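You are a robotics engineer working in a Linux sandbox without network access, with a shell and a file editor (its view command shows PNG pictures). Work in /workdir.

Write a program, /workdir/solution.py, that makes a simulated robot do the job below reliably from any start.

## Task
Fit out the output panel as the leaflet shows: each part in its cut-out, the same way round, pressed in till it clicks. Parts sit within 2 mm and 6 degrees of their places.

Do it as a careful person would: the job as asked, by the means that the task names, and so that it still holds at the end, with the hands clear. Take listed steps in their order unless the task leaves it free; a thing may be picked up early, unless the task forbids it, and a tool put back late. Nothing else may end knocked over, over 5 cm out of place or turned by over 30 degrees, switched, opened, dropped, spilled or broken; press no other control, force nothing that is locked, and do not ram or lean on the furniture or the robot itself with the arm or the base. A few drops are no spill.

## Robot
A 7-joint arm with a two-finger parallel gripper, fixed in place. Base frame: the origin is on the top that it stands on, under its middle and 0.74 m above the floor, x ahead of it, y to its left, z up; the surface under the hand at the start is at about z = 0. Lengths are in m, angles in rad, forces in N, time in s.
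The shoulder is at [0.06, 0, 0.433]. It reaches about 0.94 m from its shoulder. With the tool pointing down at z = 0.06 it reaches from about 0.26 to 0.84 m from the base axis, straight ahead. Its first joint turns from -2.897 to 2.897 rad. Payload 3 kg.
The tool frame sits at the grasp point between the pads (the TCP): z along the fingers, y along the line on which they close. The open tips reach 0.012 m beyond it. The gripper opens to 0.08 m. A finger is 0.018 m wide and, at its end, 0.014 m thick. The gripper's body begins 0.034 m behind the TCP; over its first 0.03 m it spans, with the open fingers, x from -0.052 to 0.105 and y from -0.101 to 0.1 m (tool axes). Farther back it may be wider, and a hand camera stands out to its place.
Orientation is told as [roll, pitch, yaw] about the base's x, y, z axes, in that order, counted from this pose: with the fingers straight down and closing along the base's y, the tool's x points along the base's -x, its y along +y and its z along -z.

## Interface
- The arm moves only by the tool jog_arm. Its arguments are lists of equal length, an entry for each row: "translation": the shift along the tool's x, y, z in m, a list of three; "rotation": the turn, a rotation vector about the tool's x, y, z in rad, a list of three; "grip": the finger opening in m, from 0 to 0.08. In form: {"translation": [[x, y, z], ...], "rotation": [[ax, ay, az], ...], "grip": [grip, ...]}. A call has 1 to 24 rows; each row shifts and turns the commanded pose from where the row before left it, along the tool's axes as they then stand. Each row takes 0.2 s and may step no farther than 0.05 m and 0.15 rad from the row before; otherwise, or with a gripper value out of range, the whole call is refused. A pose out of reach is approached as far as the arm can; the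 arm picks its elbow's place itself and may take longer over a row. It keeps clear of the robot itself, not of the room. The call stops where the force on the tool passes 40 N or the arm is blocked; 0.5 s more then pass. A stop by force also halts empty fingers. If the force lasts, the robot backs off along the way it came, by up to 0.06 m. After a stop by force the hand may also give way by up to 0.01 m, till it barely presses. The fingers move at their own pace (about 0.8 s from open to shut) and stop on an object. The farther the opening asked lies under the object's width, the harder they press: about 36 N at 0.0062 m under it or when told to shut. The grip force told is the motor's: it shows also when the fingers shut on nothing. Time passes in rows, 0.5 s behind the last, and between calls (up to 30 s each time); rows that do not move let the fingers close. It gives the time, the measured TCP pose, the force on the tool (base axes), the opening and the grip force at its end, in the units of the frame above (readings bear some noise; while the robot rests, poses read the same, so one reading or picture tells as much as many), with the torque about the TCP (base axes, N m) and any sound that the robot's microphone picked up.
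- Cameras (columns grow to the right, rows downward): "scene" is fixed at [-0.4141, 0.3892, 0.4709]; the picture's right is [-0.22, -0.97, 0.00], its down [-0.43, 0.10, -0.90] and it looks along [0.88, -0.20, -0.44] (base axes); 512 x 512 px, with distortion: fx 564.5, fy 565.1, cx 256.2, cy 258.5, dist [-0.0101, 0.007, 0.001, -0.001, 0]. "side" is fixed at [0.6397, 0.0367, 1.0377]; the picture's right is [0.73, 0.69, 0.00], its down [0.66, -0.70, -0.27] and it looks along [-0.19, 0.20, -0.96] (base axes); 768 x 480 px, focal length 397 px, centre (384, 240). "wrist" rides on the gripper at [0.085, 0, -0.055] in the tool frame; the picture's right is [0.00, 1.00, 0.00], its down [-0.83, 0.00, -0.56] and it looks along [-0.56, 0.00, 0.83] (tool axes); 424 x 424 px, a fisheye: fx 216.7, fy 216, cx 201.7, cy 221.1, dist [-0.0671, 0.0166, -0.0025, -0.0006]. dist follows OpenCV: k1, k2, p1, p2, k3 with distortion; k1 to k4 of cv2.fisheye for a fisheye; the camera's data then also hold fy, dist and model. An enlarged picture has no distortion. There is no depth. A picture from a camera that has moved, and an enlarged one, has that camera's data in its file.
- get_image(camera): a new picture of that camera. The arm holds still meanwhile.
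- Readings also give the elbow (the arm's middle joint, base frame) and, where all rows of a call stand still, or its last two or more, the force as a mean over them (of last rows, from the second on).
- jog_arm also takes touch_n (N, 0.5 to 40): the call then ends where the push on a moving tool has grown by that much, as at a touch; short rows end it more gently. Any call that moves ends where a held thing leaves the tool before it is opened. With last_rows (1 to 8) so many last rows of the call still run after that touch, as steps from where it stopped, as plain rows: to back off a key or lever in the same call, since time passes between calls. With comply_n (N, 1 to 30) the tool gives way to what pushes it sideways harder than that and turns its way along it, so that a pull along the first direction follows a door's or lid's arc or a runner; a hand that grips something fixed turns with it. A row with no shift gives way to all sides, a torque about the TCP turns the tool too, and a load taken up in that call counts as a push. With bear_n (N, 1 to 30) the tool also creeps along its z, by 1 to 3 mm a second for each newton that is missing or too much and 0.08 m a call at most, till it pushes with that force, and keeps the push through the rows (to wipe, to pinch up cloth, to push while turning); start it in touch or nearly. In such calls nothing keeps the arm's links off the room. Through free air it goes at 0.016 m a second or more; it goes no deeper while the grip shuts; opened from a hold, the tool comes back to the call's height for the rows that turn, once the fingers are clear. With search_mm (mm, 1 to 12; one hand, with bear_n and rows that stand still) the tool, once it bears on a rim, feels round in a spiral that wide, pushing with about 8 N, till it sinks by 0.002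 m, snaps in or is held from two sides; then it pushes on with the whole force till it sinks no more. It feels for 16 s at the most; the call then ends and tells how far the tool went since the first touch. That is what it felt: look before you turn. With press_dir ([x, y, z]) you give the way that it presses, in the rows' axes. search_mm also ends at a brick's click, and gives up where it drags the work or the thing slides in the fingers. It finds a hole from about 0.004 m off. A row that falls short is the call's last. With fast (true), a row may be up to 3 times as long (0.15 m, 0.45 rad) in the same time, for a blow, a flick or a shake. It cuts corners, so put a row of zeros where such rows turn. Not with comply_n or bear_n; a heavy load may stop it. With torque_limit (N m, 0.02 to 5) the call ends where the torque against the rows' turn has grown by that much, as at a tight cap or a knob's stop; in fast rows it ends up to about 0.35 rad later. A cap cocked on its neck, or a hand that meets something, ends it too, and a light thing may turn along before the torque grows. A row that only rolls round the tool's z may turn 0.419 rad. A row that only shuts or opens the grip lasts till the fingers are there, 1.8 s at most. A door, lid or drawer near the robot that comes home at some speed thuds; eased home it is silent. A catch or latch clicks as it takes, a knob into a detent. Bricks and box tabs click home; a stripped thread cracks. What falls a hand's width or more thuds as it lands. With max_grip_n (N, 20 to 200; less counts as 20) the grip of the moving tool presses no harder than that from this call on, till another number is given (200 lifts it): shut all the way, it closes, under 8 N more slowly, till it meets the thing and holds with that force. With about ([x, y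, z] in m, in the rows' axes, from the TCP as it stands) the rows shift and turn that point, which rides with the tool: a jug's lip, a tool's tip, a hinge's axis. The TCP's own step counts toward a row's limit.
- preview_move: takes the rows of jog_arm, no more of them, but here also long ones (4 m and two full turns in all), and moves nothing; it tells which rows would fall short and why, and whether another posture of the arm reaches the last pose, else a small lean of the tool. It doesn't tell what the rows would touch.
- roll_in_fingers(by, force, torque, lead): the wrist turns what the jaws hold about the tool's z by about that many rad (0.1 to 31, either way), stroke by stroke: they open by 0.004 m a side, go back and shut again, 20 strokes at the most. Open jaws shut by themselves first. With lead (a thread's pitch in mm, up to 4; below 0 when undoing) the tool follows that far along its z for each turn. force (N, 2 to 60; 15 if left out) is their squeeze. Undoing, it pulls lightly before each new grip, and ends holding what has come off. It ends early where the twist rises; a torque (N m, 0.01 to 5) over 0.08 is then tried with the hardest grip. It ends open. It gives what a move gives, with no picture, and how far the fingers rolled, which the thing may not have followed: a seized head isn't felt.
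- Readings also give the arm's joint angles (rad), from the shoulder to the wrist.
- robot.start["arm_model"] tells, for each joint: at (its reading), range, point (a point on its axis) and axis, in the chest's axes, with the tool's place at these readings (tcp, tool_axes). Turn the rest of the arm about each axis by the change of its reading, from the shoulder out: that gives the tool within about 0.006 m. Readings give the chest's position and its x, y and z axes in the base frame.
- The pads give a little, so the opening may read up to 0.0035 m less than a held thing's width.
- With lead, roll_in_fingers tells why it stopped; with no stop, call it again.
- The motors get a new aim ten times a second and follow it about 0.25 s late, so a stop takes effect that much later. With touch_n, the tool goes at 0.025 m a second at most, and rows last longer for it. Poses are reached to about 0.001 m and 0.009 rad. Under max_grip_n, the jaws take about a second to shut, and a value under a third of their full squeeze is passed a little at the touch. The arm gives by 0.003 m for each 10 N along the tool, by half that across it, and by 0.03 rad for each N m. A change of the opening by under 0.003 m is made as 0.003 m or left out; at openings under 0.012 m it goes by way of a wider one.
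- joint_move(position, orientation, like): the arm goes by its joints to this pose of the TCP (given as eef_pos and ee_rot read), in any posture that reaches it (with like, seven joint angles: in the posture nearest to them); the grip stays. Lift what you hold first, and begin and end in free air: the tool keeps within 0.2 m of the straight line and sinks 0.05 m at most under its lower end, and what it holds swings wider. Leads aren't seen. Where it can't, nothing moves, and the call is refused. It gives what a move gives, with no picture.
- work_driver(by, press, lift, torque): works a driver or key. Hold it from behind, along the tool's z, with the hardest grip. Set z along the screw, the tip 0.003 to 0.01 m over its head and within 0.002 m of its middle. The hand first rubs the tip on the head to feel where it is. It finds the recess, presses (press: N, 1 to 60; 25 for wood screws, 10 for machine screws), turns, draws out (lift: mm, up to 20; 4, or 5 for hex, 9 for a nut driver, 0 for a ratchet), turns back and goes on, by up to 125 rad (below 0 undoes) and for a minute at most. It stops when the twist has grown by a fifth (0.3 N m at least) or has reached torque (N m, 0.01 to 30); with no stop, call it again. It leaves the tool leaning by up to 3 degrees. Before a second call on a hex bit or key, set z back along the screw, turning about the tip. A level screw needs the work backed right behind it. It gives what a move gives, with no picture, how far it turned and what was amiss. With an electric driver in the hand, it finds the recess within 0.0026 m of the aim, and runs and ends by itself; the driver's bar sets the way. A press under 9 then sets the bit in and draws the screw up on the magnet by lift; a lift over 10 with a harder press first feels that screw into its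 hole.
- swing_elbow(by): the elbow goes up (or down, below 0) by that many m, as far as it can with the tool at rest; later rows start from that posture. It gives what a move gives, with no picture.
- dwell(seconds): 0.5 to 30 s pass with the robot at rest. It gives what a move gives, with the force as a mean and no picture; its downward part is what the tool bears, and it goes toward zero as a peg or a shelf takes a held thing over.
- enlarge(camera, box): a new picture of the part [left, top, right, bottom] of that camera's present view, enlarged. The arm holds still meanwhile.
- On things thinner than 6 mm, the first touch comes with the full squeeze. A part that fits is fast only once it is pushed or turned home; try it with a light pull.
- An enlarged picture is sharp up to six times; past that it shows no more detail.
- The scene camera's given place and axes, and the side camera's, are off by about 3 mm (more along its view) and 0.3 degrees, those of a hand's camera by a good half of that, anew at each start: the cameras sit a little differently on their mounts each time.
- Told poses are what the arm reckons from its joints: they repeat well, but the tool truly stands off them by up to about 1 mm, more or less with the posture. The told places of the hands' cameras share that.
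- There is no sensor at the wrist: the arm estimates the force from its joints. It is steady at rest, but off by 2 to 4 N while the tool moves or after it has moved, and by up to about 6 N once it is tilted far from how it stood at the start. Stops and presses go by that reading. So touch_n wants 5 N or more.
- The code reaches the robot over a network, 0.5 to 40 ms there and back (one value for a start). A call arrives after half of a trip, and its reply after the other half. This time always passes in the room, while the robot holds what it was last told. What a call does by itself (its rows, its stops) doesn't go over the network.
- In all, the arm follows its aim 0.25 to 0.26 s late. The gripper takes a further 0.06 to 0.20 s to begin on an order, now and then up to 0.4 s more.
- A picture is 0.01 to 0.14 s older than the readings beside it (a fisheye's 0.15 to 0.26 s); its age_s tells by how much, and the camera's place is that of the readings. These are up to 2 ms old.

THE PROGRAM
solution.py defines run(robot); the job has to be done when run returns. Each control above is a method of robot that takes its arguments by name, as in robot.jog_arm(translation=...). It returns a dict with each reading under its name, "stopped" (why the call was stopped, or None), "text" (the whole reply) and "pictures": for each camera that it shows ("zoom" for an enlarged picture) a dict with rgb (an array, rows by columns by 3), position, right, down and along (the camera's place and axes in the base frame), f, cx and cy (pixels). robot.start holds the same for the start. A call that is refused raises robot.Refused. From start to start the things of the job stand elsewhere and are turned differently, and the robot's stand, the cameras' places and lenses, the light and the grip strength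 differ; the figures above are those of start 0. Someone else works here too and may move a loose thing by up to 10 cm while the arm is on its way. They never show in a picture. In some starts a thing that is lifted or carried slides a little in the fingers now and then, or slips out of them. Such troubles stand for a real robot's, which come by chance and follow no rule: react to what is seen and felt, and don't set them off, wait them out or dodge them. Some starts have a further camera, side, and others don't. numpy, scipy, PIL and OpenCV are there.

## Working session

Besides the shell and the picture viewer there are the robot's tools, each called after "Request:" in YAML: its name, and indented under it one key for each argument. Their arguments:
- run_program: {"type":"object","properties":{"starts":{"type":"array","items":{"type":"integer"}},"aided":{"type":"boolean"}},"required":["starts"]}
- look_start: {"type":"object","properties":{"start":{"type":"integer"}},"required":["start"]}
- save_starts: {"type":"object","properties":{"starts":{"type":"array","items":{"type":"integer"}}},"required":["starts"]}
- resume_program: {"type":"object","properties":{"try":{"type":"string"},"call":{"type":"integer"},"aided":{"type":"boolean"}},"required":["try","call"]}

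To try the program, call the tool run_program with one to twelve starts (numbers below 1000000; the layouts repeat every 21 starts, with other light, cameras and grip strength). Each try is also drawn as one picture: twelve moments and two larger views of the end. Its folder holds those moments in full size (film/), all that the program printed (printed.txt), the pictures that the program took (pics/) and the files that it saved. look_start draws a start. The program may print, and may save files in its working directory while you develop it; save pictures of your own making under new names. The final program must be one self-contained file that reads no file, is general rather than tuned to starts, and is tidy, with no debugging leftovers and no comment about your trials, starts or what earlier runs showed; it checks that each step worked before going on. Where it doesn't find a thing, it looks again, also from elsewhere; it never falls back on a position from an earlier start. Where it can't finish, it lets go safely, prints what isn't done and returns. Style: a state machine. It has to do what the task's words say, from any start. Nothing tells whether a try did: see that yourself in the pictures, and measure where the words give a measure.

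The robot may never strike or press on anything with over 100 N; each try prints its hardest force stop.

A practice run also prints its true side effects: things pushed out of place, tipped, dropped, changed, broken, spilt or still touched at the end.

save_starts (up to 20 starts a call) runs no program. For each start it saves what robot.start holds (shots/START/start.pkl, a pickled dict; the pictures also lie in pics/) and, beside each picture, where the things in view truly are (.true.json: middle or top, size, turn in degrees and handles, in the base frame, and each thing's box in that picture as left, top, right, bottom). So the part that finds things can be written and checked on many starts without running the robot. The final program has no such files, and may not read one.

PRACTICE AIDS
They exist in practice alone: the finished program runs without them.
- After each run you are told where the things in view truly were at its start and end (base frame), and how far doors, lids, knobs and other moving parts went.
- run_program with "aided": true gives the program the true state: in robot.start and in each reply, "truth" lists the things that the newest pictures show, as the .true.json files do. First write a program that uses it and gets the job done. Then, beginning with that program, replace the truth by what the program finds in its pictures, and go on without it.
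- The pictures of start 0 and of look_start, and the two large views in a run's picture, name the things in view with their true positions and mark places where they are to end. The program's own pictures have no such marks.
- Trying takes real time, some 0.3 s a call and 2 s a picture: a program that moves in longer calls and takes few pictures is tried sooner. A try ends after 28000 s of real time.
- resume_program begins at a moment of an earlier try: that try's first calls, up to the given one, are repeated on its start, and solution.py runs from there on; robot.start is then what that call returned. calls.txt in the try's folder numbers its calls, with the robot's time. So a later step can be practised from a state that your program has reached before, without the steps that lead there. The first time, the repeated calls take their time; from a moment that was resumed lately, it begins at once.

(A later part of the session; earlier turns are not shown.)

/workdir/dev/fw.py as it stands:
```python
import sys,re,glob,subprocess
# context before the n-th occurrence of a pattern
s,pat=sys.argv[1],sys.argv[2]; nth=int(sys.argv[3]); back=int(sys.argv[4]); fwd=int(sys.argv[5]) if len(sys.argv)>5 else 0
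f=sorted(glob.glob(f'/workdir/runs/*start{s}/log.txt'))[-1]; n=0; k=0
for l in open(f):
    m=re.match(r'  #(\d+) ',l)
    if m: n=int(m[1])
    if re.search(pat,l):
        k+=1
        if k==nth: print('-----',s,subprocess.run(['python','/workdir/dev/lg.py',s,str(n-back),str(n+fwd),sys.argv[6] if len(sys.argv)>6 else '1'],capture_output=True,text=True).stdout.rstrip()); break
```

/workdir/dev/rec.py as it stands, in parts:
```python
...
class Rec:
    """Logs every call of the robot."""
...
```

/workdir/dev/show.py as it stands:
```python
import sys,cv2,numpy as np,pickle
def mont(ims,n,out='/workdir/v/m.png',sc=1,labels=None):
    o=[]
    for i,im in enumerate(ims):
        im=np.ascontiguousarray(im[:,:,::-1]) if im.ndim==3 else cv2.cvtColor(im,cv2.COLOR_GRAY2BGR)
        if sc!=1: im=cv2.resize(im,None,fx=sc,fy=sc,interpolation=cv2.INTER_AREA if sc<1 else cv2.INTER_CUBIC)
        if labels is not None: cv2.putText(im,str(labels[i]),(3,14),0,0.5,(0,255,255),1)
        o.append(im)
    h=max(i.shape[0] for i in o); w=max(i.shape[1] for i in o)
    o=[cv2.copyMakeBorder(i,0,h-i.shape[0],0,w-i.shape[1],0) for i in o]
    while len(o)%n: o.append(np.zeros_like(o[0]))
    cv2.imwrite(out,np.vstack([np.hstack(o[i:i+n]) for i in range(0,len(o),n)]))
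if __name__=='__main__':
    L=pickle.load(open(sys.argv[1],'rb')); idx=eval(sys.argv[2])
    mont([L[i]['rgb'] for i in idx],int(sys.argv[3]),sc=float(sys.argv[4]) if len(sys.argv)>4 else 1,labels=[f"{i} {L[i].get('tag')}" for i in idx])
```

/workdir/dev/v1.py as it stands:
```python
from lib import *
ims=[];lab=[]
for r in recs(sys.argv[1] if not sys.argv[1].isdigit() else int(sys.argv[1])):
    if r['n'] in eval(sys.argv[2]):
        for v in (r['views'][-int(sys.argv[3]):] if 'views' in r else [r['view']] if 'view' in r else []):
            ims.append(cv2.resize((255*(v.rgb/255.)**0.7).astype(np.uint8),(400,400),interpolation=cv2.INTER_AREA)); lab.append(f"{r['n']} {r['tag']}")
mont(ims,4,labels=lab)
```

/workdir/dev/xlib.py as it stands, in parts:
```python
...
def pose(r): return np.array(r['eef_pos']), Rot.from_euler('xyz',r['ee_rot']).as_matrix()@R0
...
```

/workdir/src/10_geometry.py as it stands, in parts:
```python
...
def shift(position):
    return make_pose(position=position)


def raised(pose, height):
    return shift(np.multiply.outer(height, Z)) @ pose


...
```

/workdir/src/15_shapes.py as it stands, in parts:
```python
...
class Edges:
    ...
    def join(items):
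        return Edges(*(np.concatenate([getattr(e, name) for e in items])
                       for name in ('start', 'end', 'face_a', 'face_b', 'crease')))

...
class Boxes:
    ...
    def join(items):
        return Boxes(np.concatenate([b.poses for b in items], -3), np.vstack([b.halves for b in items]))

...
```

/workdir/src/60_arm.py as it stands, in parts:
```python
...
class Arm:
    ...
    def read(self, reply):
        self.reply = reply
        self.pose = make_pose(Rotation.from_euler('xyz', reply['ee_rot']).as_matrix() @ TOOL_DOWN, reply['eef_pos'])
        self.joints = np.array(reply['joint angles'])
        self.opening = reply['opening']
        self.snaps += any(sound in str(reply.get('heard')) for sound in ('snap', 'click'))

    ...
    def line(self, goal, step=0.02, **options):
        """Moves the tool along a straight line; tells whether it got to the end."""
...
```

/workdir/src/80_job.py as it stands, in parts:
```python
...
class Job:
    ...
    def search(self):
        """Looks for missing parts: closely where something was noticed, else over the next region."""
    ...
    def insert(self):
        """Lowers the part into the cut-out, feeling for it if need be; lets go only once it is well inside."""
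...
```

Request:
run_program:
  starts: [63,65,66,68,70,71,72,73,74,75,76,81]

```text
start 63: the program ran to its end; ended at 2097 s after 1694 calls; force stops 0; side effects: none; picture: runs/018_start63/film.png
truly, at the start (base frame, m): mains outlet middle [0.049, 0.336, 0.023], turned 165.0 degrees; mains outlet middle [0.272, 0.14, 0.021], turned 101.0 degrees; volt meter middle [0.773, 0.179, 0.014], turned 67.0 degrees; charging module middle [0.639, 0.173, 0.024], turned -24.0 degrees; rocker switch middle [0.695, 0.345, 0.031], turned 0.0 degrees; reset breaker middle [0.623, 0.423, 0.017], turned 23.0 degrees; pilot lamp middle [0.732, 0.393, 0.022], turned 16.0 degrees; panel leaflet middle [0.362, 0.572, 0.133], turned -2.0 degrees; output panel middle [0.405, 0.29, 0.042], turned 0.0 degrees; output panel pallet middle [0.405, 0.29, 0.023], turned 0.0 degrees
truly, at the end (base frame, m): mains outlet middle [0.433, 0.316, 0.051], turned -64.0 degrees; mains outlet middle [0.458, 0.264, 0.053], turned -64.0 degrees; volt meter middle [0.509, 0.213, 0.06], turned -64.0 degrees; charging module middle [0.466, 0.192, 0.052], turned 116.0 degrees; rocker switch middle [0.534, 0.157, 0.064], turned -64.0 degrees; reset breaker middle [0.623, 0.422, 0.017], turned 23.0 degrees; pilot lamp middle [0.495, 0.126, 0.071], turned 84.0 degrees; output panel middle [0.473, 0.236, 0.059], turned -64.0 degrees; output panel pallet middle [0.405, 0.29, 0.023], turned 0.0 degrees
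Fitted: mains outlet
Fitted: mains outlet
Fitted: volt meter
Fitted: charging module
Fitted: rocker switch
Cannot go on: no pilot lamp can be found
Not fitted: pilot lamp, reset breaker
outT39 slid(-0,4,1|1.0) outF0 outT82 outF0 metT83 metF1 modT90 modF0 swiF0 lamT85 slid(-2,3,15|0.9) lamF0 lamF4 slid(-2,0,11|0.7) slid(-2,-1,15|0.8) slid(-1,-1,8|0.9) lamT8 LOSE@inspect LET_GO real=1693

start 65: the program ran to its end; ended at 772 s after 573 calls; force stops 1, the hardest at 50 N; side effects: none; picture: runs/018_start65/film.png
truly, at the start (base frame, m): mains outlet middle [0.271, 0.097, 0.028], turned 138.0 degrees; mains outlet middle [0.247, -0.042, 0.028], turned -45.0 degrees; volt meter middle [0.654, -0.308, 0.027], turned -45.0 degrees; charging module middle [0.597, -0.53, 0.015], turned -20.0 degrees; rocker switch middle [0.766, -0.393, 0.014], turned -63.0 degrees; reset breaker middle [0.499, -0.348, 0.024], turned 131.0 degrees; pilot lamp middle [0.682, -0.473, 0.008], turned -85.0 degrees; output panel middle [0.456, -0.187, 0.042], turned -45.0 degrees; output panel pallet middle [0.456, -0.187, 0.023], turned -45.0 degrees; panel leaflet middle [0.634, 0.016, 0.133], turned -49.0 degrees
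truly, at the end (base frame, m): mains outlet middle [0.391, -0.125, 0.038], turned -45.0 degrees; mains outlet middle [0.432, -0.166, 0.038], turned -45.0 degrees; volt meter middle [0.497, -0.198, 0.039], turned -45.0 degrees; charging module middle [0.464, -0.232, 0.037], turned 135.0 degrees; rocker switch middle [0.54, -0.243, 0.041], turned -45.0 degrees; reset breaker middle [0.494, -0.263, 0.04], turned 163.0 degrees; pilot lamp middle [0.514, -0.284, 0.041], turned 77.0 degrees; output panel middle [0.456, -0.188, 0.042], turned -45.0 degrees; output panel pallet middle [0.456, -0.187, 0.023], turned -45.0 degrees; panel leaflet middle [0.634, 0.016, 0.133], turned -49.0 degrees
Fitted: mains outlet
Fitted: mains outlet
Fitted: volt meter
Fitted: charging module
Fitted: rocker switch
Fitted: pilot lamp
Fitted: reset breaker
All parts are fitted.
outF0 outF0 metF1 modT180 modT84 modF0 swiT171 swiT85 swiF0 lamT86 lamT86 slid(-3,2,0|0.9) slid(3,-2,3|1.0) lamF2 breT85 slid(-1,-2,23|0.8) breF0 real=680

start 66: the program ran to its end; ended at 775 s after 575 calls; force stops 0; side effects: none; picture: runs/018_start66/film.png
truly, at the start (base frame, m): mains outlet middle [0.2, 0.373, 0.023], turned -56.0 degrees; mains outlet middle [0.121, 0.277, 0.028], turned 179.0 degrees; volt meter middle [0.74, 0.11, 0.023], turned 98.0 degrees; charging module middle [0.818, 0.205, 0.015], turned 89.0 degrees; rocker switch middle [0.628, 0.128, 0.026], turned 66.0 degrees; reset breaker middle [0.681, 0.052, 0.01], turned -62.0 degrees; pilot lamp middle [0.804, 0.142, 0.015], turned -78.0 degrees
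truly, at the end (base frame, m): mains outlet middle [0.423, 0.238, 0.038], turned 0.0 degrees; mains outlet middle [0.365, 0.238, 0.038], turned 0.0 degrees; volt meter middle [0.491, 0.262, 0.039], turned 0.0 degrees; charging module middle [0.492, 0.214, 0.037], turned -180.0 degrees; rocker switch middle [0.553, 0.26, 0.041], turned 0.0 degrees; reset breaker middle [0.535, 0.213, 0.04], turned -101.0 degrees; pilot lamp middle [0.564, 0.213, 0.041], turned -105.0 degrees; output panel middle [0.455, 0.24, 0.042], turned 0.0 degrees; output panel pallet middle [0.455, 0.24, 0.023], turned 0.0 degrees; panel leaflet middle [0.538, 0.495, 0.133], turned 4.0 degrees
Fitted: mains outlet
Fitted: mains outlet
Fitted: volt meter
Fitted: charging module
Fitted: rocker switch
Fitted: pilot lamp
Fitted: reset breaker
All parts are fitted.
outF0 outT24 outF0 metT32 metF1 modT180 modT84 modF1 swiT85 swiF0 lamT47 slid(-2,1,2|0.8) lamF2 breT84 breF1 real=694

start 68: the program ran to its end; ended at 734 s after 555 calls; force stops 0; side effects: none; picture: runs/018_start68/film.png
truly, at the start (base frame, m): mains outlet middle [0.196, 0.249, 0.021], turned -40.0 degrees; mains outlet middle [0.077, 0.308, 0.028], turned 156.0 degrees; volt meter middle [0.325, 0.561, 0.027], turned -41.0 degrees; charging module middle [0.299, 0.736, 0.024], turned 142.0 degrees; rocker switch middle [0.354, 0.7, 0.031], turned 45.0 degrees; reset breaker middle [0.419, 0.692, 0.024], turned -147.0 degrees; pilot lamp middle [0.383, 0.502, 0.022], turned 17.0 degrees; output panel middle [0.187, 0.456, 0.042], turned 45.0 degrees; output panel pallet middle [0.187, 0.456, 0.023], turned 45.0 degrees; panel leaflet middle [0.007, 0.651, 0.133], turned 49.0 degrees
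truly, at the end (base frame, m): mains outlet middle [0.167, 0.432, 0.038], turned 45.0 degrees; mains outlet middle [0.126, 0.391, 0.038], turned 45.0 degrees; volt meter middle [0.198, 0.497, 0.039], turned 45.0 degrees; charging module middle [0.232, 0.464, 0.037], turned -135.0 degrees; rocker switch middle [0.243, 0.54, 0.041], turned 45.0 degrees; reset breaker middle [0.264, 0.494, 0.04], turned -73.0 degrees; pilot lamp middle [0.284, 0.514, 0.042], turned -86.0 degrees; output panel middle [0.188, 0.456, 0.042], turned 45.0 degrees; output panel pallet middle [0.187, 0.456, 0.023], turned 45.0 degrees; panel leaflet middle [0.007, 0.651, 0.133], turned 49.0 degrees
Fitted: mains outlet
Fitted: mains outlet
Fitted: volt meter
Fitted: charging module
Fitted: rocker switch
Fitted: pilot lamp
Fitted: reset breaker
All parts are fitted.
outF0 outT82 outF0 metF0 modT83 modT83 modF0 swiF0 lamT86 slid(-3,1,7|1.0) lamF1 breT84 slid(-1,1,8|0.9) breT84 breF2 real=675

start 70: the program ran to its end; ended at 804 s after 607 calls; force stops 0; side effects: none; picture: runs/018_start70/film.png
truly, at the start (base frame, m): mains outlet middle [0.27, 0.158, 0.024], turned -153.0 degrees; mains outlet middle [0.286, 0.234, 0.028], turned 80.0 degrees; volt meter middle [0.655, 0.18, 0.027], turned 159.0 degrees; charging module middle [0.807, 0.231, 0.015], turned -91.0 degrees; rocker switch middle [0.785, 0.404, 0.026], turned -55.0 degrees; reset breaker middle [0.567, 0.206, 0.024], turned 80.0 degrees; pilot lamp middle [0.808, 0.163, 0.008], turned -88.0 degrees; output panel middle [0.455, 0.29, 0.042], turned 0.0 degrees; output panel pallet middle [0.455, 0.29, 0.023], turned 0.0 degrees; panel leaflet middle [0.513, 0.544, 0.133], turned -5.0 degrees
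truly, at the end (base frame, m): mains outlet middle [0.423, 0.288, 0.038], turned 0.0 degrees; mains outlet middle [0.365, 0.288, 0.038], turned 0.0 degrees; volt meter middle [0.491, 0.312, 0.039], turned 0.0 degrees; charging module middle [0.491, 0.264, 0.037], turned 0.0 degrees; rocker switch middle [0.553, 0.31, 0.041], turned 0.0 degrees; reset breaker middle [0.535, 0.263, 0.04], turned 133.0 degrees; pilot lamp middle [0.564, 0.263, 0.041], turned 123.0 degrees; output panel middle [0.455, 0.29, 0.042], turned 0.0 degrees; output panel pallet middle [0.455, 0.29, 0.023], turned 0.0 degrees; panel leaflet middle [0.513, 0.544, 0.133], turned -5.0 degrees
Fitted: mains outlet
Fitted: mains outlet
Fitted: volt meter
Fitted: charging module
Fitted: rocker switch
Fitted: pilot lamp
Fitted: reset breaker
All parts are fitted.
outF0 outT26 LOSE@inspect outF0 metF1 modT48 modF1 swiT85 swiT85 swiF0 lamT85 slid(0,0,11|0.7) lamF1 breT85 WITHDRAW breT84 LOSE@carry_over breT84 breF0 real=699

start 71: the program ran to its end; ended at 761 s after 566 calls; force stops 0; side effects: none; picture: runs/018_start71/film.png
truly, at the start (base frame, m): mains outlet middle [0.326, 0.121, 0.028], turned -158.0 degrees; mains outlet middle [0.348, -0.006, 0.021], turned 169.0 degrees; volt meter middle [0.75, 0.272, 0.022], turned -46.0 degrees; charging module middle [0.676, 0.098, 0.024], turned 85.0 degrees; rocker switch middle [0.863, 0.158, 0.017], turned 31.0 degrees; reset breaker middle [0.665, -0.046, 0.01], turned 102.0 degrees; pilot lamp middle [0.793, -0.03, 0.008], turned 52.0 degrees
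truly, at the end (base frame, m): mains outlet middle [0.416, 0.137, 0.038], turned 0.0 degrees; mains outlet middle [0.474, 0.137, 0.038], turned 0.0 degrees; volt meter middle [0.542, 0.161, 0.039], turned 0.0 degrees; charging module middle [0.542, 0.113, 0.037], turned 180.0 degrees; rocker switch middle [0.604, 0.159, 0.041], turned 0.0 degrees; reset breaker middle [0.586, 0.112, 0.04], turned 21.0 degrees; pilot lamp middle [0.614, 0.112, 0.041], turned 163.0 degrees; output panel middle [0.506, 0.139, 0.042], turned 0.0 degrees; output panel pallet middle [0.505, 0.14, 0.023], turned 0.0 degrees; panel leaflet middle [0.474, 0.393, 0.133], turned 1.0 degrees
Fitted: mains outlet
Fitted: mains outlet
Fitted: volt meter
Fitted: charging module
Fitted: rocker switch
Fitted: pilot lamp
Fitted: reset breaker
All parts are fitted.
outF0 outT82 outF0 metT26 metF0 modT84 modF0 swiT133 swiT85 swiF0 lamT86 lamF1 breT84 breF1 real=689

start 72: the program ran to its end; ended at 719 s after 531 calls; force stops 0; side effects: none; picture: runs/018_start72/film.png
truly, at the start (base frame, m): mains outlet middle [0.225, 0.304, 0.028], turned -25.0 degrees; mains outlet middle [0.294, 0.073, 0.028], turned 37.0 degrees; volt meter middle [0.778, 0.307, 0.027], turned 54.0 degrees; charging module middle [0.768, 0.072, 0.024], turned 137.0 degrees; rocker switch middle [0.608, 0.104, 0.026], turned 11.0 degrees; reset breaker middle [0.739, 0.243, 0.025], turned 81.0 degrees; pilot lamp middle [0.647, 0.05, 0.008], turned -134.0 degrees
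truly, at the end (base frame, m): mains outlet middle [0.474, 0.188, 0.038], turned 0.0 degrees; mains outlet middle [0.416, 0.188, 0.038], turned 0.0 degrees; volt meter middle [0.542, 0.212, 0.039], turned 0.0 degrees; charging module middle [0.542, 0.164, 0.037], turned 180.0 degrees; rocker switch middle [0.604, 0.21, 0.041], turned 0.0 degrees; reset breaker middle [0.586, 0.163, 0.04], turned -120.0 degrees; pilot lamp middle [0.615, 0.163, 0.041], turned -32.0 degrees; output panel middle [0.506, 0.19, 0.042], turned 0.0 degrees; output panel pallet middle [0.505, 0.19, 0.023], turned 0.0 degrees; panel leaflet middle [0.486, 0.449, 0.133], turned 2.0 degrees
Fitted: mains outlet
Fitted: mains outlet
Fitted: volt meter
Fitted: charging module
Fitted: rocker switch
Fitted: pilot lamp
Fitted: reset breaker
All parts are fitted.
outF0 outF0 metF1 modT83 modF1 swiT85 swiT85 swiF1 lamT86 slid(-1,1,15|0.9) lamF2 breT82 slid(0,0,8|0.9) breT84 breF1 real=637

start 73: the program ran to its end; ended at 826 s after 599 calls; force stops 0; side effects: none; picture: runs/018_start73/film.png
truly, at the start (base frame, m): mains outlet middle [0.19, 0.403, 0.028], turned -152.0 degrees; mains outlet middle [0.234, 0.179, 0.028], turned -100.0 degrees; volt meter middle [0.71, 0.421, 0.022], turned 89.0 degrees; charging module middle [0.665, 0.174, 0.024], turned 147.0 degrees; rocker switch middle [0.818, 0.265, 0.015], turned -1.0 degrees; reset breaker middle [0.807, 0.16, 0.01], turned -53.0 degrees; pilot lamp middle [0.63, 0.257, 0.022], turned 166.0 degrees; output panel middle [0.455, 0.29, 0.042], turned 0.0 degrees; output panel pallet middle [0.455, 0.29, 0.023], turned 0.0 degrees; panel leaflet middle [0.435, 0.561, 0.133], turned 2.0 degrees
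truly, at the end (base frame, m): mains outlet middle [0.424, 0.288, 0.038], turned 0.0 degrees; mains outlet middle [0.366, 0.288, 0.038], turned 0.0 degrees; volt meter middle [0.492, 0.312, 0.039], turned 0.0 degrees; charging module middle [0.492, 0.264, 0.037], turned 180.0 degrees; rocker switch middle [0.554, 0.31, 0.041], turned 0.0 degrees; reset breaker middle [0.536, 0.263, 0.04], turned 164.0 degrees; pilot lamp middle [0.565, 0.263, 0.041], turned -111.0 degrees; output panel middle [0.456, 0.29, 0.042], turned 0.0 degrees; output panel pallet middle [0.455, 0.29, 0.023], turned 0.0 degrees; panel leaflet middle [0.435, 0.561, 0.133], turned 2.0 degrees
Fitted: mains outlet
Fitted: mains outlet
Fitted: volt meter
Fitted: charging module
Fitted: rocker switch
Fitted: pilot lamp
Fitted: reset breaker
All parts are fitted.
outT0 outF0 outF0 metT32 metF1 modT83 modF0 swiT85 swiT85 swiF0 lamT86 lamT85 lamF3 breT85 slid(0,-1,17|0.9) breF1 real=728

start 74: the program ran to its end; ended at 751 s after 574 calls; force stops 1, the hardest at 40 N; side effects: none; picture: runs/018_start74/film.png
truly, at the start (base frame, m): mains outlet middle [0.237, 0.282, 0.028], turned 92.0 degrees; mains outlet middle [0.21, 0.174, 0.028], turned 80.0 degrees; volt meter middle [0.64, 0.405, 0.027], turned -39.0 degrees; charging module middle [0.57, 0.227, 0.024], turned -11.0 degrees; rocker switch middle [0.63, 0.143, 0.015], turned -93.0 degrees; reset breaker middle [0.561, 0.279, 0.024], turned -164.0 degrees; pilot lamp middle [0.712, 0.172, 0.021], turned -170.0 degrees
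truly, at the end (base frame, m): mains outlet middle [0.373, 0.288, 0.038], turned 0.0 degrees; mains outlet middle [0.315, 0.288, 0.038], turned 0.0 degrees; volt meter middle [0.441, 0.312, 0.039], turned 0.0 degrees; charging module middle [0.441, 0.264, 0.037], turned 1.0 degrees; rocker switch middle [0.503, 0.31, 0.041], turned 0.0 degrees; reset breaker middle [0.485, 0.263, 0.04], turned -117.0 degrees; pilot lamp middle [0.514, 0.263, 0.041], turned -129.0 degrees; output panel middle [0.405, 0.29, 0.042], turned 0.0 degrees; output panel pallet middle [0.405, 0.29, 0.023], turned 0.0 degrees; panel leaflet middle [0.355, 0.54, 0.133], turned 0.0 degrees
Fitted: mains outlet
Fitted: mains outlet
Fitted: volt meter
Fitted: charging module
Fitted: rocker switch
Fitted: pilot lamp
Fitted: reset breaker
All parts are fitted.
outT0 outF0 outF0 metF1 modT84 slid(-2,1,11|0.9) modF0 swiT85 LOSE@carry_over swiT85 swiF0 lamT80 lamF2 breT85 slid(-0,-0,16|0.9) breT84 breF2 real=652

start 75: the program ran to its end; ended at 768 s after 584 calls; force stops 0; side effects: none; picture: runs/018_start75/film.png
truly, at the start (base frame, m): mains outlet middle [0.019, 0.326, 0.028], turned 3.0 degrees; mains outlet middle [0.171, 0.157, 0.024], turned -38.0 degrees; volt meter middle [0.694, 0.362, 0.027], turned -96.0 degrees; charging module middle [0.705, 0.272, 0.019], turned 157.0 degrees; rocker switch middle [0.621, 0.147, 0.014], turned -111.0 degrees; reset breaker middle [0.512, 0.263, 0.024], turned -178.0 degrees; pilot lamp middle [0.63, 0.42, 0.015], turned -19.0 degrees; output panel middle [0.355, 0.29, 0.042], turned 0.0 degrees; output panel pallet middle [0.355, 0.29, 0.023], turned 0.0 degrees; panel leaflet middle [0.337, 0.562, 0.133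], turned 4.0 degrees
truly, at the end (base frame, m): mains outlet middle [0.266, 0.288, 0.038], turned 0.0 degrees; mains outlet middle [0.324, 0.288, 0.038], turned 0.0 degrees; volt meter middle [0.392, 0.312, 0.039], turned 0.0 degrees; charging module middle [0.392, 0.264, 0.037], turned 180.0 degrees; rocker switch middle [0.454, 0.31, 0.041], turned 0.0 degrees; reset breaker middle [0.436, 0.263, 0.04], turned -124.0 degrees; pilot lamp middle [0.465, 0.263, 0.041], turned -98.0 degrees; output panel middle [0.356, 0.29, 0.042], turned 0.0 degrees; output panel pallet middle [0.355, 0.29, 0.023], turned 0.0 degrees; panel leaflet middle [0.337, 0.562, 0.133], turned 4.0 degrees
Fitted: mains outlet
Fitted: mains outlet
Fitted: volt meter
Fitted: charging module
Fitted: rocker switch
Fitted: pilot lamp
Fitted: reset breaker
All parts are fitted.
outF0 outT25 slid(0,0,7|1.0) outF0 metF1 modT94 modT83 modF0 swiT170 swiT85 swiF0 lamT50 lamF1 breT85 slid(-2,2,6|0.9) breT84 breF1 real=684

start 76: the program ran to its end; ended at 796 s after 573 calls; force stops 0; side effects: none; picture: runs/018_start76/film.png
truly, at the start (base frame, m): mains outlet middle [0.302, -0.086, 0.028], turned 27.0 degrees; mains outlet middle [0.123, -0.189, 0.028], turned -113.0 degrees; volt meter middle [0.143, -0.57, 0.027], turned -97.0 degrees; charging module middle [0.206, -0.757, 0.015], turned -180.0 degrees; rocker switch middle [0.346, -0.76, 0.02], turned -90.0 degrees; reset breaker middle [0.079, -0.675, 0.01], turned 178.0 degrees; pilot lamp middle [0.112, -0.698, 0.015], turned -16.0 degrees; output panel middle [0.24, -0.405, 0.042], turned -90.0 degrees; output panel pallet middle [0.24, -0.405, 0.023], turned -90.0 degrees
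truly, at the end (base frame, m): mains outlet middle [0.238, -0.373, 0.038], turned -89.0 degrees; mains outlet middle [0.238, -0.315, 0.038], turned -90.0 degrees; volt meter middle [0.262, -0.441, 0.039], turned -90.0 degrees; charging module middle [0.214, -0.442, 0.037], turned 90.0 degrees; rocker switch middle [0.261, -0.503, 0.041], turned -90.0 degrees; reset breaker middle [0.214, -0.485, 0.04], turned 4.0 degrees; pilot lamp middle [0.214, -0.514, 0.041], turned -128.0 degrees; output panel middle [0.24, -0.405, 0.042], turned -90.0 degrees; output panel pallet middle [0.24, -0.405, 0.023], turned -90.0 degrees; panel leaflet middle [0.494, -0.415, 0.133], turned -85.0 degrees
Fitted: mains outlet
Fitted: mains outlet
Fitted: volt meter
Fitted: charging module
Fitted: rocker switch
Fitted: pilot lamp
Fitted: reset breaker
All parts are fitted.
outT0 outF0 outF0 metF1 modT48 modF1 swiT65 WITHDRAW swiT82 swiT85 swiF0 lamT86 lamT85 lamF3 breT83 breF2 real=700

start 81: the program ran to its end; ended at 803 s after 589 calls; force stops 0; side effects: none; picture: runs/018_start81/film.png
truly, at the start (base frame, m): mains outlet middle [0.332, 0.098, 0.028], turned 85.0 degrees; mains outlet middle [0.17, 0.217, 0.028], turned -143.0 degrees; volt meter middle [0.856, 0.034, 0.024], turned -20.0 degrees; charging module middle [0.869, 0.208, 0.015], turned 116.0 degrees; rocker switch middle [0.795, 0.195, 0.031], turned 0.0 degrees; reset breaker middle [0.759, 0.244, 0.024], turned -105.0 degrees; pilot lamp middle [0.839, 0.106, 0.022], turned 141.0 degrees; panel leaflet middle [0.536, 0.381, 0.133], turned 0.0 degrees; output panel middle [0.505, 0.14, 0.042], turned 0.0 degrees; output panel pallet middle [0.505, 0.14, 0.023], turned 0.0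 degrees
truly, at the end (base frame, m): mains outlet middle [0.473, 0.138, 0.038], turned 0.0 degrees; mains outlet middle [0.415, 0.138, 0.038], turned 0.0 degrees; volt meter middle [0.541, 0.162, 0.039], turned 0.0 degrees; charging module middle [0.542, 0.114, 0.037], turned -180.0 degrees; rocker switch middle [0.603, 0.16, 0.041], turned 0.0 degrees; reset breaker middle [0.585, 0.113, 0.04], turned -102.0 degrees; pilot lamp middle [0.614, 0.113, 0.041], turned 145.0 degrees; output panel middle [0.505, 0.14, 0.042], turned 0.0 degrees; output panel pallet middle [0.505, 0.14, 0.023], turned 0.0 degrees; panel leaflet middle [0.536, 0.381, 0.133], turned 0.0 degrees
Fitted: mains outlet
Fitted: mains outlet
Fitted: volt meter
Fitted: charging module
Fitted: rocker switch
Fitted: pilot lamp
Fitted: reset breaker
All parts are fitted.
outF0 outF1 metT32 metF0 modT180 modT180 modT84 modF0 swiF0 lamT86 slid(1,-1,34|0.5) lamT85 slid(-1,1,7|1.0) lamF1 breT84 breT84 breF1 real=719
```

```bash
cd /workdir; python dev/fw.py 63 '== line_up' 6 22 75 1 | cut -c1-230
```

```text
----- 63 
     found 3 views ['lamp(179.9,-104.5,30.9 t0)'] left [] 0.3s
     move F0 w=17 open=29 at=[ 0.  0. 28.] tw=0 tilt 0->0 lean 0 to [109. -27.  37.] cost 0.0+1.7 lane=[0. 0. 1.]
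     part n=1 free=110000 d=[ 0.13 -0.05 0. 0. 0. 0. ] sup=0.83 still_there True 271/358
     part n=1 free=110000 d=[-0.44 -0.09 -0. 0. 0. -0. ] sup=0.84
     part n=2 free=111000 d=[-0.14 -0.03 -0.07 0. 0. -0. ] sup=0.81 still_there True 285/413
   #446 jog  F=[-1.3, -0.4, 1.2] op=0.0154  
== carry_over #447 lamp(179.9,-104.5,31.0 t0)
     phand [-0.5 0.05 0.33 -0.7 1.3 0.11] sup=0.91
     phand [-0.13 0.12 0.23 -0.11 -0.04 0.51] sup=0.93
== line_up #452 lamp(109.7,-27.2,112.6 t2)
     panel n=1 free=111001 d=[-0.05 -0.47 0.14 -0. -0. 0.03] sup=0.99
     panel n=1 free=111001 d=[-0.05 -0.46 -2.36 -0. -0. 0.03] sup=0.99
     panel n=1 free=111001 d=[-0.06 -0.47 2.64 -0. -0. 0.03] sup=0.99
     phand [-0.71 -0.09 0.48 0.03 1.41 0.83] sup=0.94
     panel n=1 free=111001 d=[-0.06 0.1 -0.19 0. 0. 0. ] sup=0.99
== insert #457 lamp(109.6,-27.8,66.2 t1)
== press #461 lamp(109.6,-27.8,66.2 t1)
   #464 jog T8 F=[-1.6, 0.9, 1.0] op=0.0 TOUCH r5   False err=[-0.99 0.44 6.71 -0.27 -0.2 0. ]
   #465 jog T28 F=[-0.7, 0.1, 6.7] op=0.0 TOUCH r10   False err=[ 0.11 1.94 22.91 -0.08 0.15 0.12]
   #467 jog T8 F=[-2.7, 1.1, 3.0] op=0.0 TOUCH r4   False err=[-0.19 -1.26 6.51 -0.08 0.15 0. ]
   #468 jog T32 F=[-2.1, 0.1, 6.9] op=0.0 TOUCH r11   False err=[ 0.51 -0.16 22.61 0.28 -0.38 -0.44]
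   #470 jog T8 F=[-2.3, 1.2, 3.6] op=0.0 TOUCH r4   False err=[ 0.31 0.34 6.11 -0.13 0.18 0. ]
   #471 jog T36 F=[-2.4, 0.1, 6.3] op=0.0 TOUCH r13   False err=[ 0.91 0.74 22.61 0.02 -0.03 0.06]
     part n=1 free=110000 d=[-1.3 -0.34 0.03 -0. -0. 0. ] sup=0.50 sits_right pilot lamp True
== press #475 lamp(109.0,-27.0,41.0 t0)
   #478 jog T8 F=[-4.8, 0.4, 5.0] op=0.0 TOUCH r14   False err=[-0.79 -0.36 6.21 -0.08 0.02 0.06]
   #479 jog T28 F=[-2.7, 1.5, 6.2] op=0.0 TOUCH r10   False err=[ 0.21 0.14 23.01 0.21 -0.27 0.07]
   #481 jog T8 F=[-1.7, 0.0, 2.7] op=0.0 TOUCH r4   False err=[-0.69 -0.56 6.41 -0.25 0.31 0.05]
   #482 jog T32 F=[-0.3, 0.5, 5.9] op=0.0 TOUCH r11   False err=[-0.89 -0.26 22.91 0.06 -0.19 0.12]
   #484 jog T8 F=[-0.2, 0.9, 3.5] op=0.0 TOUCH r3   False err=[-1.39 -0.66 6.51 0.12 -0.09 -0.39]
   #485 jog T36 F=[-2.7, 0.6, 6.1] op=0.0 TOUCH r12   False err=[ 0.71 0.24 22.61 -0.03 -0.01 0.06]
     part n=1 free=110000 d=[-1.33 -0.07 0.03 0. -0. 0. ] sup=0.50 sits_right pilot lamp True
== inspect #489 lamp(109.0,-27.0,49.6 t0)
     found 3 views ['lamp(109.3,-26.7,48.3 t4)'] left [] 0.3s
     move F4 w=17 open=29 at=[ 0.  0. 32.] tw=0 tilt 4->0 lean 0 to [109. -27.  34.] cost 2.3+1.4 lane=[ 0. -0.  1.]
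     part n=1 free=110000 d=[-0.31 0.17 0.02 0. 0. -0. ] sup=0.85 still_there True 154/226
     part n=1 free=110000 d=[-0.49 -0.1 0.03 0. 0. 0. ] sup=0.86
     part n=2 free=111000 d=[-0.14 -0.03 -0.05 0. 0. 0. ] sup=0.83 still_there True 65/220
   #507 jog  F=[-2.1, 1.8, 1.5] op=0.0157  
== carry_over #508 lamp(109.7,-26.6,48.4 t4)
     phand [-1.63 -0.01 1.01 0.35 -5.76 -0.15] sup=0.63
     phand [ -2.31 0.61 0.19 -0.49 -10.58 -0.31] sup=0.67
     phand [ -1.83 -0.23 -1.41 -0.33 -14.85 0.33] sup=0.83
     phand [-0.92 -0.19 -0.9 1.58 -8.07 0.83] sup=0.91
     phand [-0.08 -0.09 -0.12 -0.36 -4.5 -0.99] sup=0.88
== line_up #522 lamp(110.0,-27.5,112.7 t4)
     panel n=1 free=111001 d=[-6. 1.32 -0.59 -0.29 -0.01 0.35] sup=0.36
     panel n=1 free=111001 d=[-2.87 2.36 -1.11 1.06 0.04 -1.3 ] sup=0.17
     panel n=1 free=111001 d=[-3.21 2.01 -2.51 1.57 0.06 -1.91] sup=0.16
     phand [ 0.08 0.14 0.12 0. -0. 0. ] sup=0.94
     panel n=1 free=111001 d=[-0.91 0.92 -1.71 1.47 0.02 -1.54] sup=0.18
== insert #527 lamp(108.7,-26.5,67.8 t0)
```

```bash
cd /workdir; cat > dev/pr.py <<'E'
import re,glob,sys,collections
T=collections.defaultdict(list)
for f in sorted(sum((glob.glob(f'/workdir/runs/{p}*/log.txt') for p in sys.argv[1:]),[])):
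    L=open(f).read()
    for m in re.finditer(r'== insert[^\n]*? (\w+)\([^\n]*\n(.*?)== verify',L,re.S):
        out=''
        for c in re.finditer(r"touch_n': (\d+), 'n': (\d+).*?F=(\[.*?\])(.*)\n.*err=\[ *(\S+) +(\S+) +(\S+)",m[2]):
            t=int(c[1]); row=re.search(r'in row (\d+)',c[4]); z=float(c[7])
            if t==12: out+=f'i{z:.0f}{"!" if row else ""}'
            elif t<12 and not out.count('@'): out+=f'@{z+3:.0f}' if row else '@-'
            elif t>12: out+=f' {t}r{row[1] if row else "-"}'+('' if 'snap' in c[4] else f'x{z-14:.0f}')
        T[m[1]].append(f.split('start')[1].split('/')[0]+':'+out)
for k,v in T.items(): print(k,' | '.join(v),'\n')
E
python dev/pr.py 015 018
```

```text
outlet 43:i-0@- 28r11 | 43:i-0@- 28r11 | 51:i0@5 28r8 | 51:i8!@-i10!i9!i9!i9! | 55:i-1@- 28r9 | 56:i0@- 28r10 | 56:i-0@- 28r11 | 57:i-0@- 28r9 | 57:i1@- 28r11 | 58:i-1@- 28r5 | 58:i-0@- 28r4 | 59:i-1@- 28r6 | 59:i1@- 28r9 | 60:i0@- 28r10 | 60:i1@- 28r10 | 61:i0@- 28r10 | 61:i0@- 28r10 | 62:i0@- 28r8 | 62:i0@- 28r10 | 63:i0@- 28r9 | 63:i1@- 28r9 | 65:i-0@- 28r5 | 65:i-0@- 28r10 | 66:i0@- 28r10 | 66:i-1@- 28r10 | 68:i0@- 28r9 | 68:i-0@- 28r10 | 70:i-1@- 28r10 | 70:i-0@- 28r10 | 71:i0@- 28r10 | 71:i-0@- 28r11 | 72:i-0@- 28r10 | 72:i-0@- 28r9 | 73:i0@- 28r10 | 73:i-1@- 28r10 | 74:i0@- 28r10 | 74:i-0@- 28r10 | 75:i1@- 28r9 | 75:i-0@- 28r9 | 76:i-0@- 28r9 | 76:i1@- 28r9 | 81:i0@3 28r9 | 81:i-0@- 28r9 

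meter 43:i0@- 28r11 | 56:i-0@- 28r10 | 57:i1@- 28r10 | 58:i0@- 28r9 | 59:i-0@- 28r10 | 60:i0@- 28r10 | 61:i0@- 28r10 | 62:i1@- 28r10 | 63:i1@- 28r9 | 65:i0@- 28r10 | 66:i1@- 28r10 | 68:i0@- 28r10 | 70:i1@- 28r10 | 71:i1@- 28r11 | 72:i1@- 28r10 | 73:i0@- 28r9 | 74:i1@- 28r10 | 75:i-0@- 28r10 | 76:i1@- 28r9 | 81:i1@- 28r10 

module 43:i4@9 28r16 | 56:i3@9 28r16 | 57:i2@7 28r15 | 58:i3@9 28r11 | 59:i2@9 28r15 | 61:i1@9 28r15 | 62:i3@10 28r15 | 63:i3@10 28r16 | 65:i2@10 28r14 | 66:i3@10 28r16 | 68:i2@16 28r20 | 70:i3@18 28r22 | 71:i3@15 28r20 | 72:i2@16 28r21 | 73:i2@16 28r20 | 74:i1@9 28r11 | 75:i3@17 28r19 | 76:i3@16 28r20 | 81:i3@16 28r20 

switch 43:i2@8 28r15 | 56:i1@8 28r15 | 57:i2@7 28r14 | 58:i1@8 28r14 | 59:i2@16 28r19 | 61:i-0@8 28r10x7 32r15 | 62:i2@8 28r15 | 63:i3@18 28r21 | 65:i2@8 28r14 | 66:i2@9 28r16 | 68:i2@14 28r18 | 70:i3@16 28r20 | 71:i2@14 28r19 | 72:i2@8 28r15 | 73:i3@8 28r15 | 74:i3@15 28r19 | 75:i2@8 28r13 | 76:i2@15 28r20 | 81:i2@15 28r18 

lamp 43:i2@8 28r15 | 56:i1@7 28r15 | 57:i1@7 28r15 | 58:i2@8 28r14 | 59:i2@8 28r14 | 61:i1@8 28r14 | 62:i2@16 28r20 | 63:i2@10 28r10x9 32r11x9 36r13x9 | 63:i6!@12 28r9x11 32r10x11 36r11x11 | 65:i2@16 28r19 | 66:i3@16 28r11x14 32r12x7 36r- | 68:i3@15 28r13x9 32r12x8 36r13x8 | 70:i2@15 28r19 | 71:i2@16 28r20 | 72:i1@16 28r20 | 73:i1@15 28r20 | 74:i1@8 28r14 | 75:i1@15 28r19 | 76:i1@17 28r19 | 81:i2@17 28r20 

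breaker 43:i1@9 28r16 | 56:i1@9 28r16 | 57:i0@8 28r15 | 58:i1@11 28r15 | 59:i0@9 28r14 | 61:i0@9 28r15 | 62:i1@10 28r10x8 32r12 | 65:i1@11 28r17 | 66:i4@17 28r20 | 68:i1@11 28r16 | 70:i1@11 28r16 | 71:i1@10 28r17 | 72:i0@10 28r16 | 73:i0@10 28r16 | 74:i0@9 28r15 | 75:i0@10 28r16 | 76:i0@10 28r16 | 81:i0@11 28r16 
```

```bash
cd /workdir; python dev/lg.py 63 457 466 2 | cut -c1-200; python dev/lg.py 66 0 9999 2 | grep -A22 '== insert.*lamp' | cut -c1-200; python dev/lg.py 68 0 9999 2 | grep -A26 '== insert.*lamp' | cut -c1-200; cd dev; python v1.py 63 '[454,457,475,489,498,504,506]' 3
```

```text
     panel n=1 free=111001 d=[-0.06 0.1 -0.19 0. 0. 0. ] sup=0.99
== insert #457 lamp(109.6,-27.8,66.2 t1)
   #458 jog  F=[-0.7, 1.1, 0.9] op=0.0154   [0.512, 0.2651, 0.08]  True err=[-0.19 0.59 -0.09 0.26 0.05 0.1 ]
   #459 jog T12 F=[0.2, -1.1, 9.7] op=0.0154   [0.5123, 0.2644, 0.0673]  True err=[ 0.11 -0.11 2.21 0.23 0. 0.1 ]
   #460 jog  F=[0.2, -0.1, 3.0] op=0.0245   [0.5123, 0.2646, 0.0681]
   #461 jog  F=[-3.5, 0.5, -0.4] op=0.0245   [0.5115, 0.2646, 0.0871]  True err=[-0.8 0. -3. 0.05 -0.03 0. ]
== press #461 lamp(109.6,-27.8,66.2 t1)
   #462 jog  F=[-3.0, -0.3, 2.6] op=0.0   [0.5117, 0.2654, 0.0875]
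   #463 jog  F=[-1.2, -1.0, 2.8] op=0.0   [0.5134, 0.2644, 0.0872]  True err=[-0.69 0.84 -2.39 -0.22 -0.23 0. ]
   #464 jog T8 F=[-1.6, 0.9, 1.0] op=0.0 TOUCH r5  [0.5131, 0.264, 0.0793]  False err=[-0.99 0.44 6.71 -0.27 -0.2 0. ]
   #465 jog T28 F=[-0.7, 0.1, 6.7] op=0.0 TOUCH r10  [0.5142, 0.2655, 0.0785]  False err=[ 0.11 1.94 22.91 -0.08 0.15 0.12]
   #466 jog  F=[-1.2, -0.3, 1.4] op=0.0   [0.5136, 0.2618, 0.0819]  True err=[-0.49 -1.76 -0.6 -0.08 0.15 0. ]
== insert #480 lamp(110.0,-27.3,67.8 t1)
   #481 jog  F=[-0.4, 0.5, -0.8] op=0.0155   [0.566, 0.2123, 0.0804]  True err=[-0.45 0. 0.68 -0.03 -0.08 -0.17]
   #482 jog T12 F=[-1.1, 0.4, 4.2] op=0.0155   [0.5661, 0.2125, 0.0674]  True err=[-0.35 0.2 2.68 0.08 -0.11 -0.12]
   #483 jog  F=[-0.6, 0.4, 0.8] op=0.0235   [0.5662, 0.2125, 0.0654]
   #484 jog  F=[-0.4, -0.5, 0.4] op=0.0235   [0.5664, 0.2122, 0.0848]  True err=[ 0.2 -0.3 -2.6 0. 0. 0. ]
== press #484 lamp(110.0,-27.3,67.8 t1)
   #485 jog  F=[0.2, -0.5, 3.2] op=0.0   [0.5666, 0.2126, 0.0859]
   #486 jog  F=[-0.3, -0.1, 0.9] op=0.0   [0.5651, 0.2131, 0.087]  True err=[-0.13 0.24 -2.76 -0.24 0.14 0.24]
   #487 jog T8 F=[-0.2, -0.2, 2.6] op=0.0 TOUCH r3  [0.5662, 0.2125, 0.0862]  False err=[ 0.97 -0.36 13.44 -0.24 0.14 0.24]
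   #488 jog T28 F=[-1.5, 0.2, 1.0] op=0.0 TOUCH r11  [0.5661, 0.2131, 0.084]  False err=[ 0.87 0.24 28.24 -0.18 -0.16 0.23]
   #489 jog  F=[-1.4, 0.2, 0.1] op=0.0   [0.5641, 0.2121, 0.0887]  True err=[-1.13 -0.76 0.7 0.14 0.3 -0.29]
   #490 jog T8 F=[-1.8, 0.1, 0.9] op=0.0 TOUCH r6  [0.5652, 0.2124, 0.0786]  False err=[-0.03 -0.46 5.84 0.03 0.32 -0.29]
   #491 jog T32 F=[-0.1, 0.7, 0.1] op=0.0 TOUCH r12  [0.5653, 0.213, 0.0763]  False err=[ 0.07 0.14 20.54 0.15 0.07 -0.3 ]
   #492 jog  F=[0.0, 0.8, 0.8] op=0.0   [0.5645, 0.2127, 0.0804]  True err=[-0.73 -0.16 0.1 0.15 0.07 0.22]
   #493 jog T8 F=[-1.3, -0.3, 4.4] op=0.0   [0.5648, 0.2126, 0.0746]  True err=[-0.43 -0.26 1.84 0.15 0.07 0.22]
   #494 jog T36 F=[-14.4, -4.5, 35.5] op=0.0  HEARD snap [0.5653, 0.2128, 0.0704]  False err=[ 0.07 -0.06 14.64 0.24 -0.07 0.33]
   #495 jog  F=[0.2, 0.4, -0.4] op=0.0   [0.5648, 0.2121, 0.1148]  True err=[-0.43 -0.76 0.04 0.15 0.07 0.22]
== verify #495 lamp(110.0,-27.3,67.8 t1)
     part n=1 free=110000 d=[ 1.07 -0.29 -0.04 0. -0. -0. ] sup=0.84 sits_right pilot lamp True
== choose #497 lamp(109.0,-27.0,41.0 t0)
== inspect #497 breaker(225.3,-187.4,10.0 t83)
   #498 joi  F=[-0.9, -0.4, 0.5] op=0.0   [0.7002, 0.04, 0.112]
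   #501 joi  F=[0.6, -0.1, 0.3] op=0.0   [0.6595, 0.0417, 0.1113]
== insert #425 lamp(109.9,-27.2,67.4 t1)
   #426 jog  F=[0.0, 1.2, 0.0] op=0.0157   [0.2822, 0.5137, 0.0794]  True err=[-0.05 -0.11 -0.12 -0.17 0.01 -0.07]
   #427 jog T12 F=[0.0, -2.5, 8.0] op=0.0157   [0.2829, 0.5145, 0.0674]  True err=[ 0.65 0.69 2.88 -0.17 0.01 -0.07]
   #428 jog  F=[0.4, 0.5, 0.2] op=0.0236   [0.2828, 0.5144, 0.0682]
   #429 jog  F=[-0.1, -0.4, -0.2] op=0.0236   [0.2818, 0.5136, 0.087]  True err=[-1. -0.8 -3.2 0. 0. 0. ]
== press #429 lamp(109.9,-27.2,67.4 t1)
   #430 jog  F=[-0.1, -0.4, 0.9] op=0.0   [0.2819, 0.5138, 0.0875]
   #431 jog  F=[-0.5, -0.7, 0.6] op=0.0   [0.283, 0.5141, 0.0875]  True err=[-0.43 -0.09 -2.6 -0.04 -0.25 -0.21]
   #432 jog T8 F=[0.4, -0.1, -0.6] op=0.0 TOUCH r4  [0.2832, 0.5141, 0.0847]  False err=[-0.23 -0.09 11.6 -0.04 -0.25 -0.21]
   #433 jog T28 F=[-0.5, 1.2, 1.9] op=0.0 TOUCH r13  [0.2838, 0.5147, 0.0787]  False err=[ 0.37 0.51 22.6 0.1 0.08 0.09]
   #434 jog  F=[-0.3, -0.8, 0.5] op=0.0   [0.2828, 0.5128, 0.0814]  True err=[-0.63 -1.39 -1.3 -0.06 0.07 0.09]
   #435 jog T8 F=[0.2, 0.2, 1.4] op=0.0 TOUCH r4  [0.2834, 0.5145, 0.0788]  False err=[-0.03 0.31 5.7 0.1 0.08 0.09]
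   #436 jog T32 F=[-0.5, 0.2, 5.4] op=0.0 TOUCH r12  [0.2838, 0.5143, 0.078]  False err=[ 0.37 0.11 21.9 0.1 0.08 0.09]
   #437 jog  F=[-0.5, 1.5, 0.4] op=0.0   [0.2823, 0.5132, 0.0802]  True err=[-1.13 -0.99 -1.8 -0.06 0.07 0.09]
   #438 jog T8 F=[-1.7, 0.2, 1.1] op=0.0 TOUCH r3  [0.2828, 0.5135, 0.0784]  False err=[-0.63 -0.69 5.3 0.14 0.05 0.09]
   #439 jog T36 F=[-0.5, 1.7, 2.7] op=0.0 TOUCH r13  [0.283, 0.5155, 0.078]  False err=[-0.43 1.31 21.9 0.04 -0.16 -0.26]
   #440 jog  F=[-1.7, 2.4, 0.4] op=0.0   [0.2835, 0.5134, 0.0803]  True err=[ 0.07 -0.79 -1.7 0.04 -0.16 -0.32]
   #441 jog  F=[-0.2, 0.0, -0.5] op=0.0   [0.2836, 0.5132, 0.1132]  True err=[ 0.17 -0.99 -1.9 -0.05 -0.09 -0.32]
== verify #441 lamp(109.9,-27.2,67.4 t1)
     part n=1 free=110000 d=[-1.65 0.04 0.04 0. -0. -0. ] sup=0.51 sits_right pilot lamp True
== press #443 lamp(109.0,-27.0,41.0 t0)
   #444 jog  F=[-0.1, -0.1, -0.6] op=0.0   [0.2836, 0.5136, 0.1137]
   #445 jog  F=[0.1, 0.5, 0.5] op=0.0   [0.2837, 0.5136, 0.1127]  True err=[ 0.27 -0.59 -1. 0.07 -0.12 -0.32]
   #446 jog T8 F=[0.3, 0.9, 1.0] op=0.0 TOUCH r14  [0.2841, 0.5144, 0.0785]  False err=[ 0.67 0.21 5.4 0.07 -0.12 -0.32]
   #447 jog T28 F=[-0.3, 2.3, -0.3] op=0.0 TOUCH r10 HEARD snap [0.2842, 0.5141, 0.0762]  False err=[ 0.77 -0.09 20.1 0.21 0.22 0.09]
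   #448 jog  F=[-1.2, 0.2, -1.4] op=0.0   [0.2822, 0.5132, 0.1154]  True err=[-1.23 -0.99 0.3 -0.27 0.09 0.14]
== verify #448 lamp(109.0,-27.0,41.0 t0)
```

View /workdir/v/m.png

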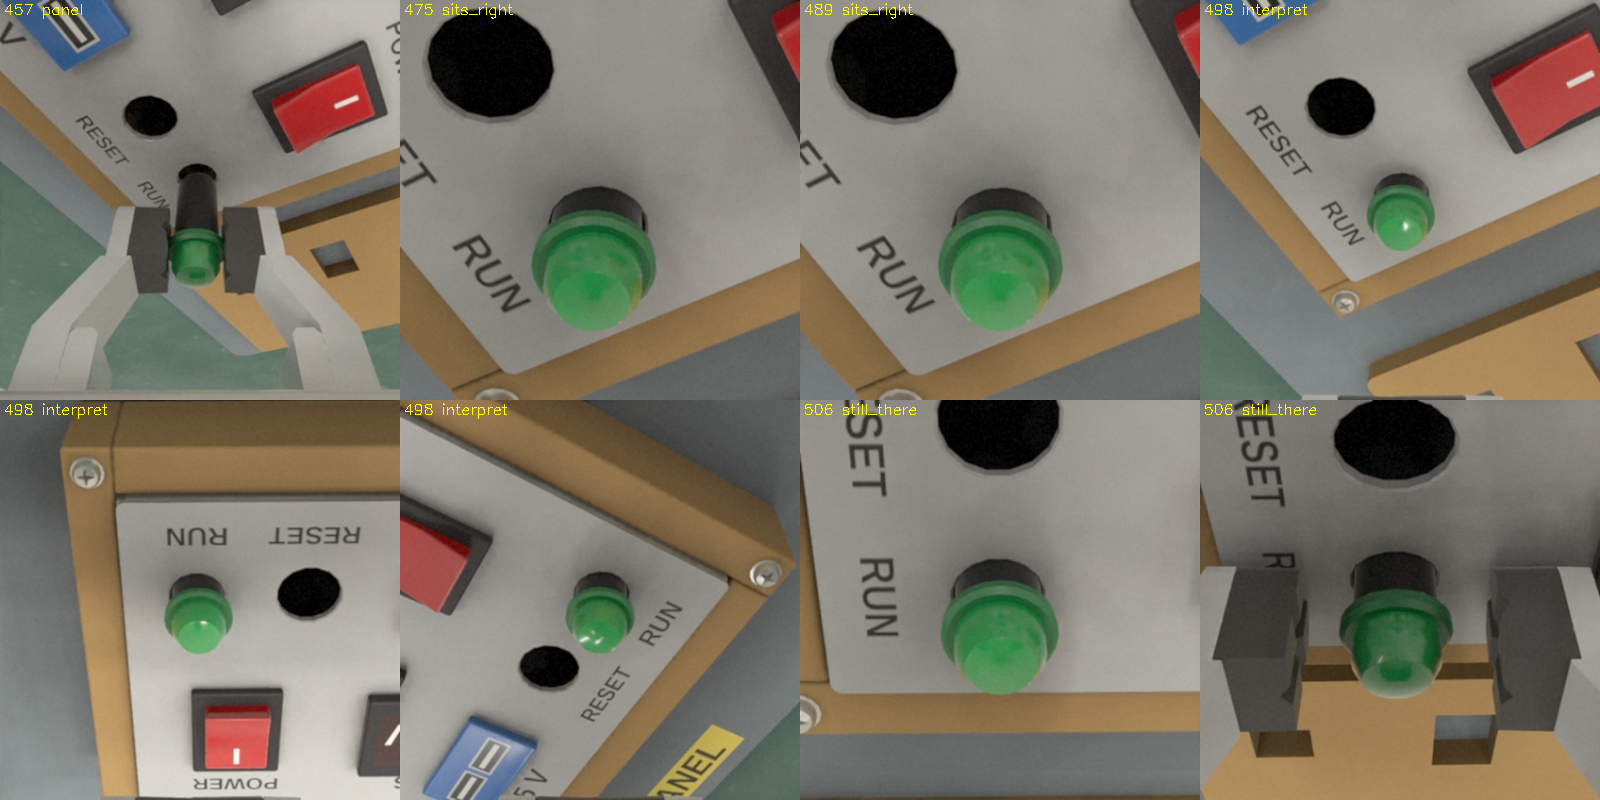

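```bash
cd /workdir; cat > solution.py <<'E'
import sys; sys.path.insert(0,'/workdir/dev')
from lib import *
from rec import Rec
def run(robot):
    a=Arm.__new__(Arm); a.robot=Rec(robot); a.snaps=0; a.read(robot.dwell(seconds=0.5)); a.aim=a.pose; a.grip=0
    a.line(shift([0.0007,-0.0008,-0.006])@a.aim)
    for i in range(26):
        a.line(raised(a.aim,-1*MM)); r=a.reply
        print(i,(a.pose[:3,3]/MM).round(1),r['wrist_force'],r['wrist_torque'],r.get('heard') or '',(r['stopped'] or '')[:60])
        if r['stopped'] or a.snaps: break
    robot.enlarge(camera='wrist',box=[150,230,260,340])
E
```

```text
(no output)
```

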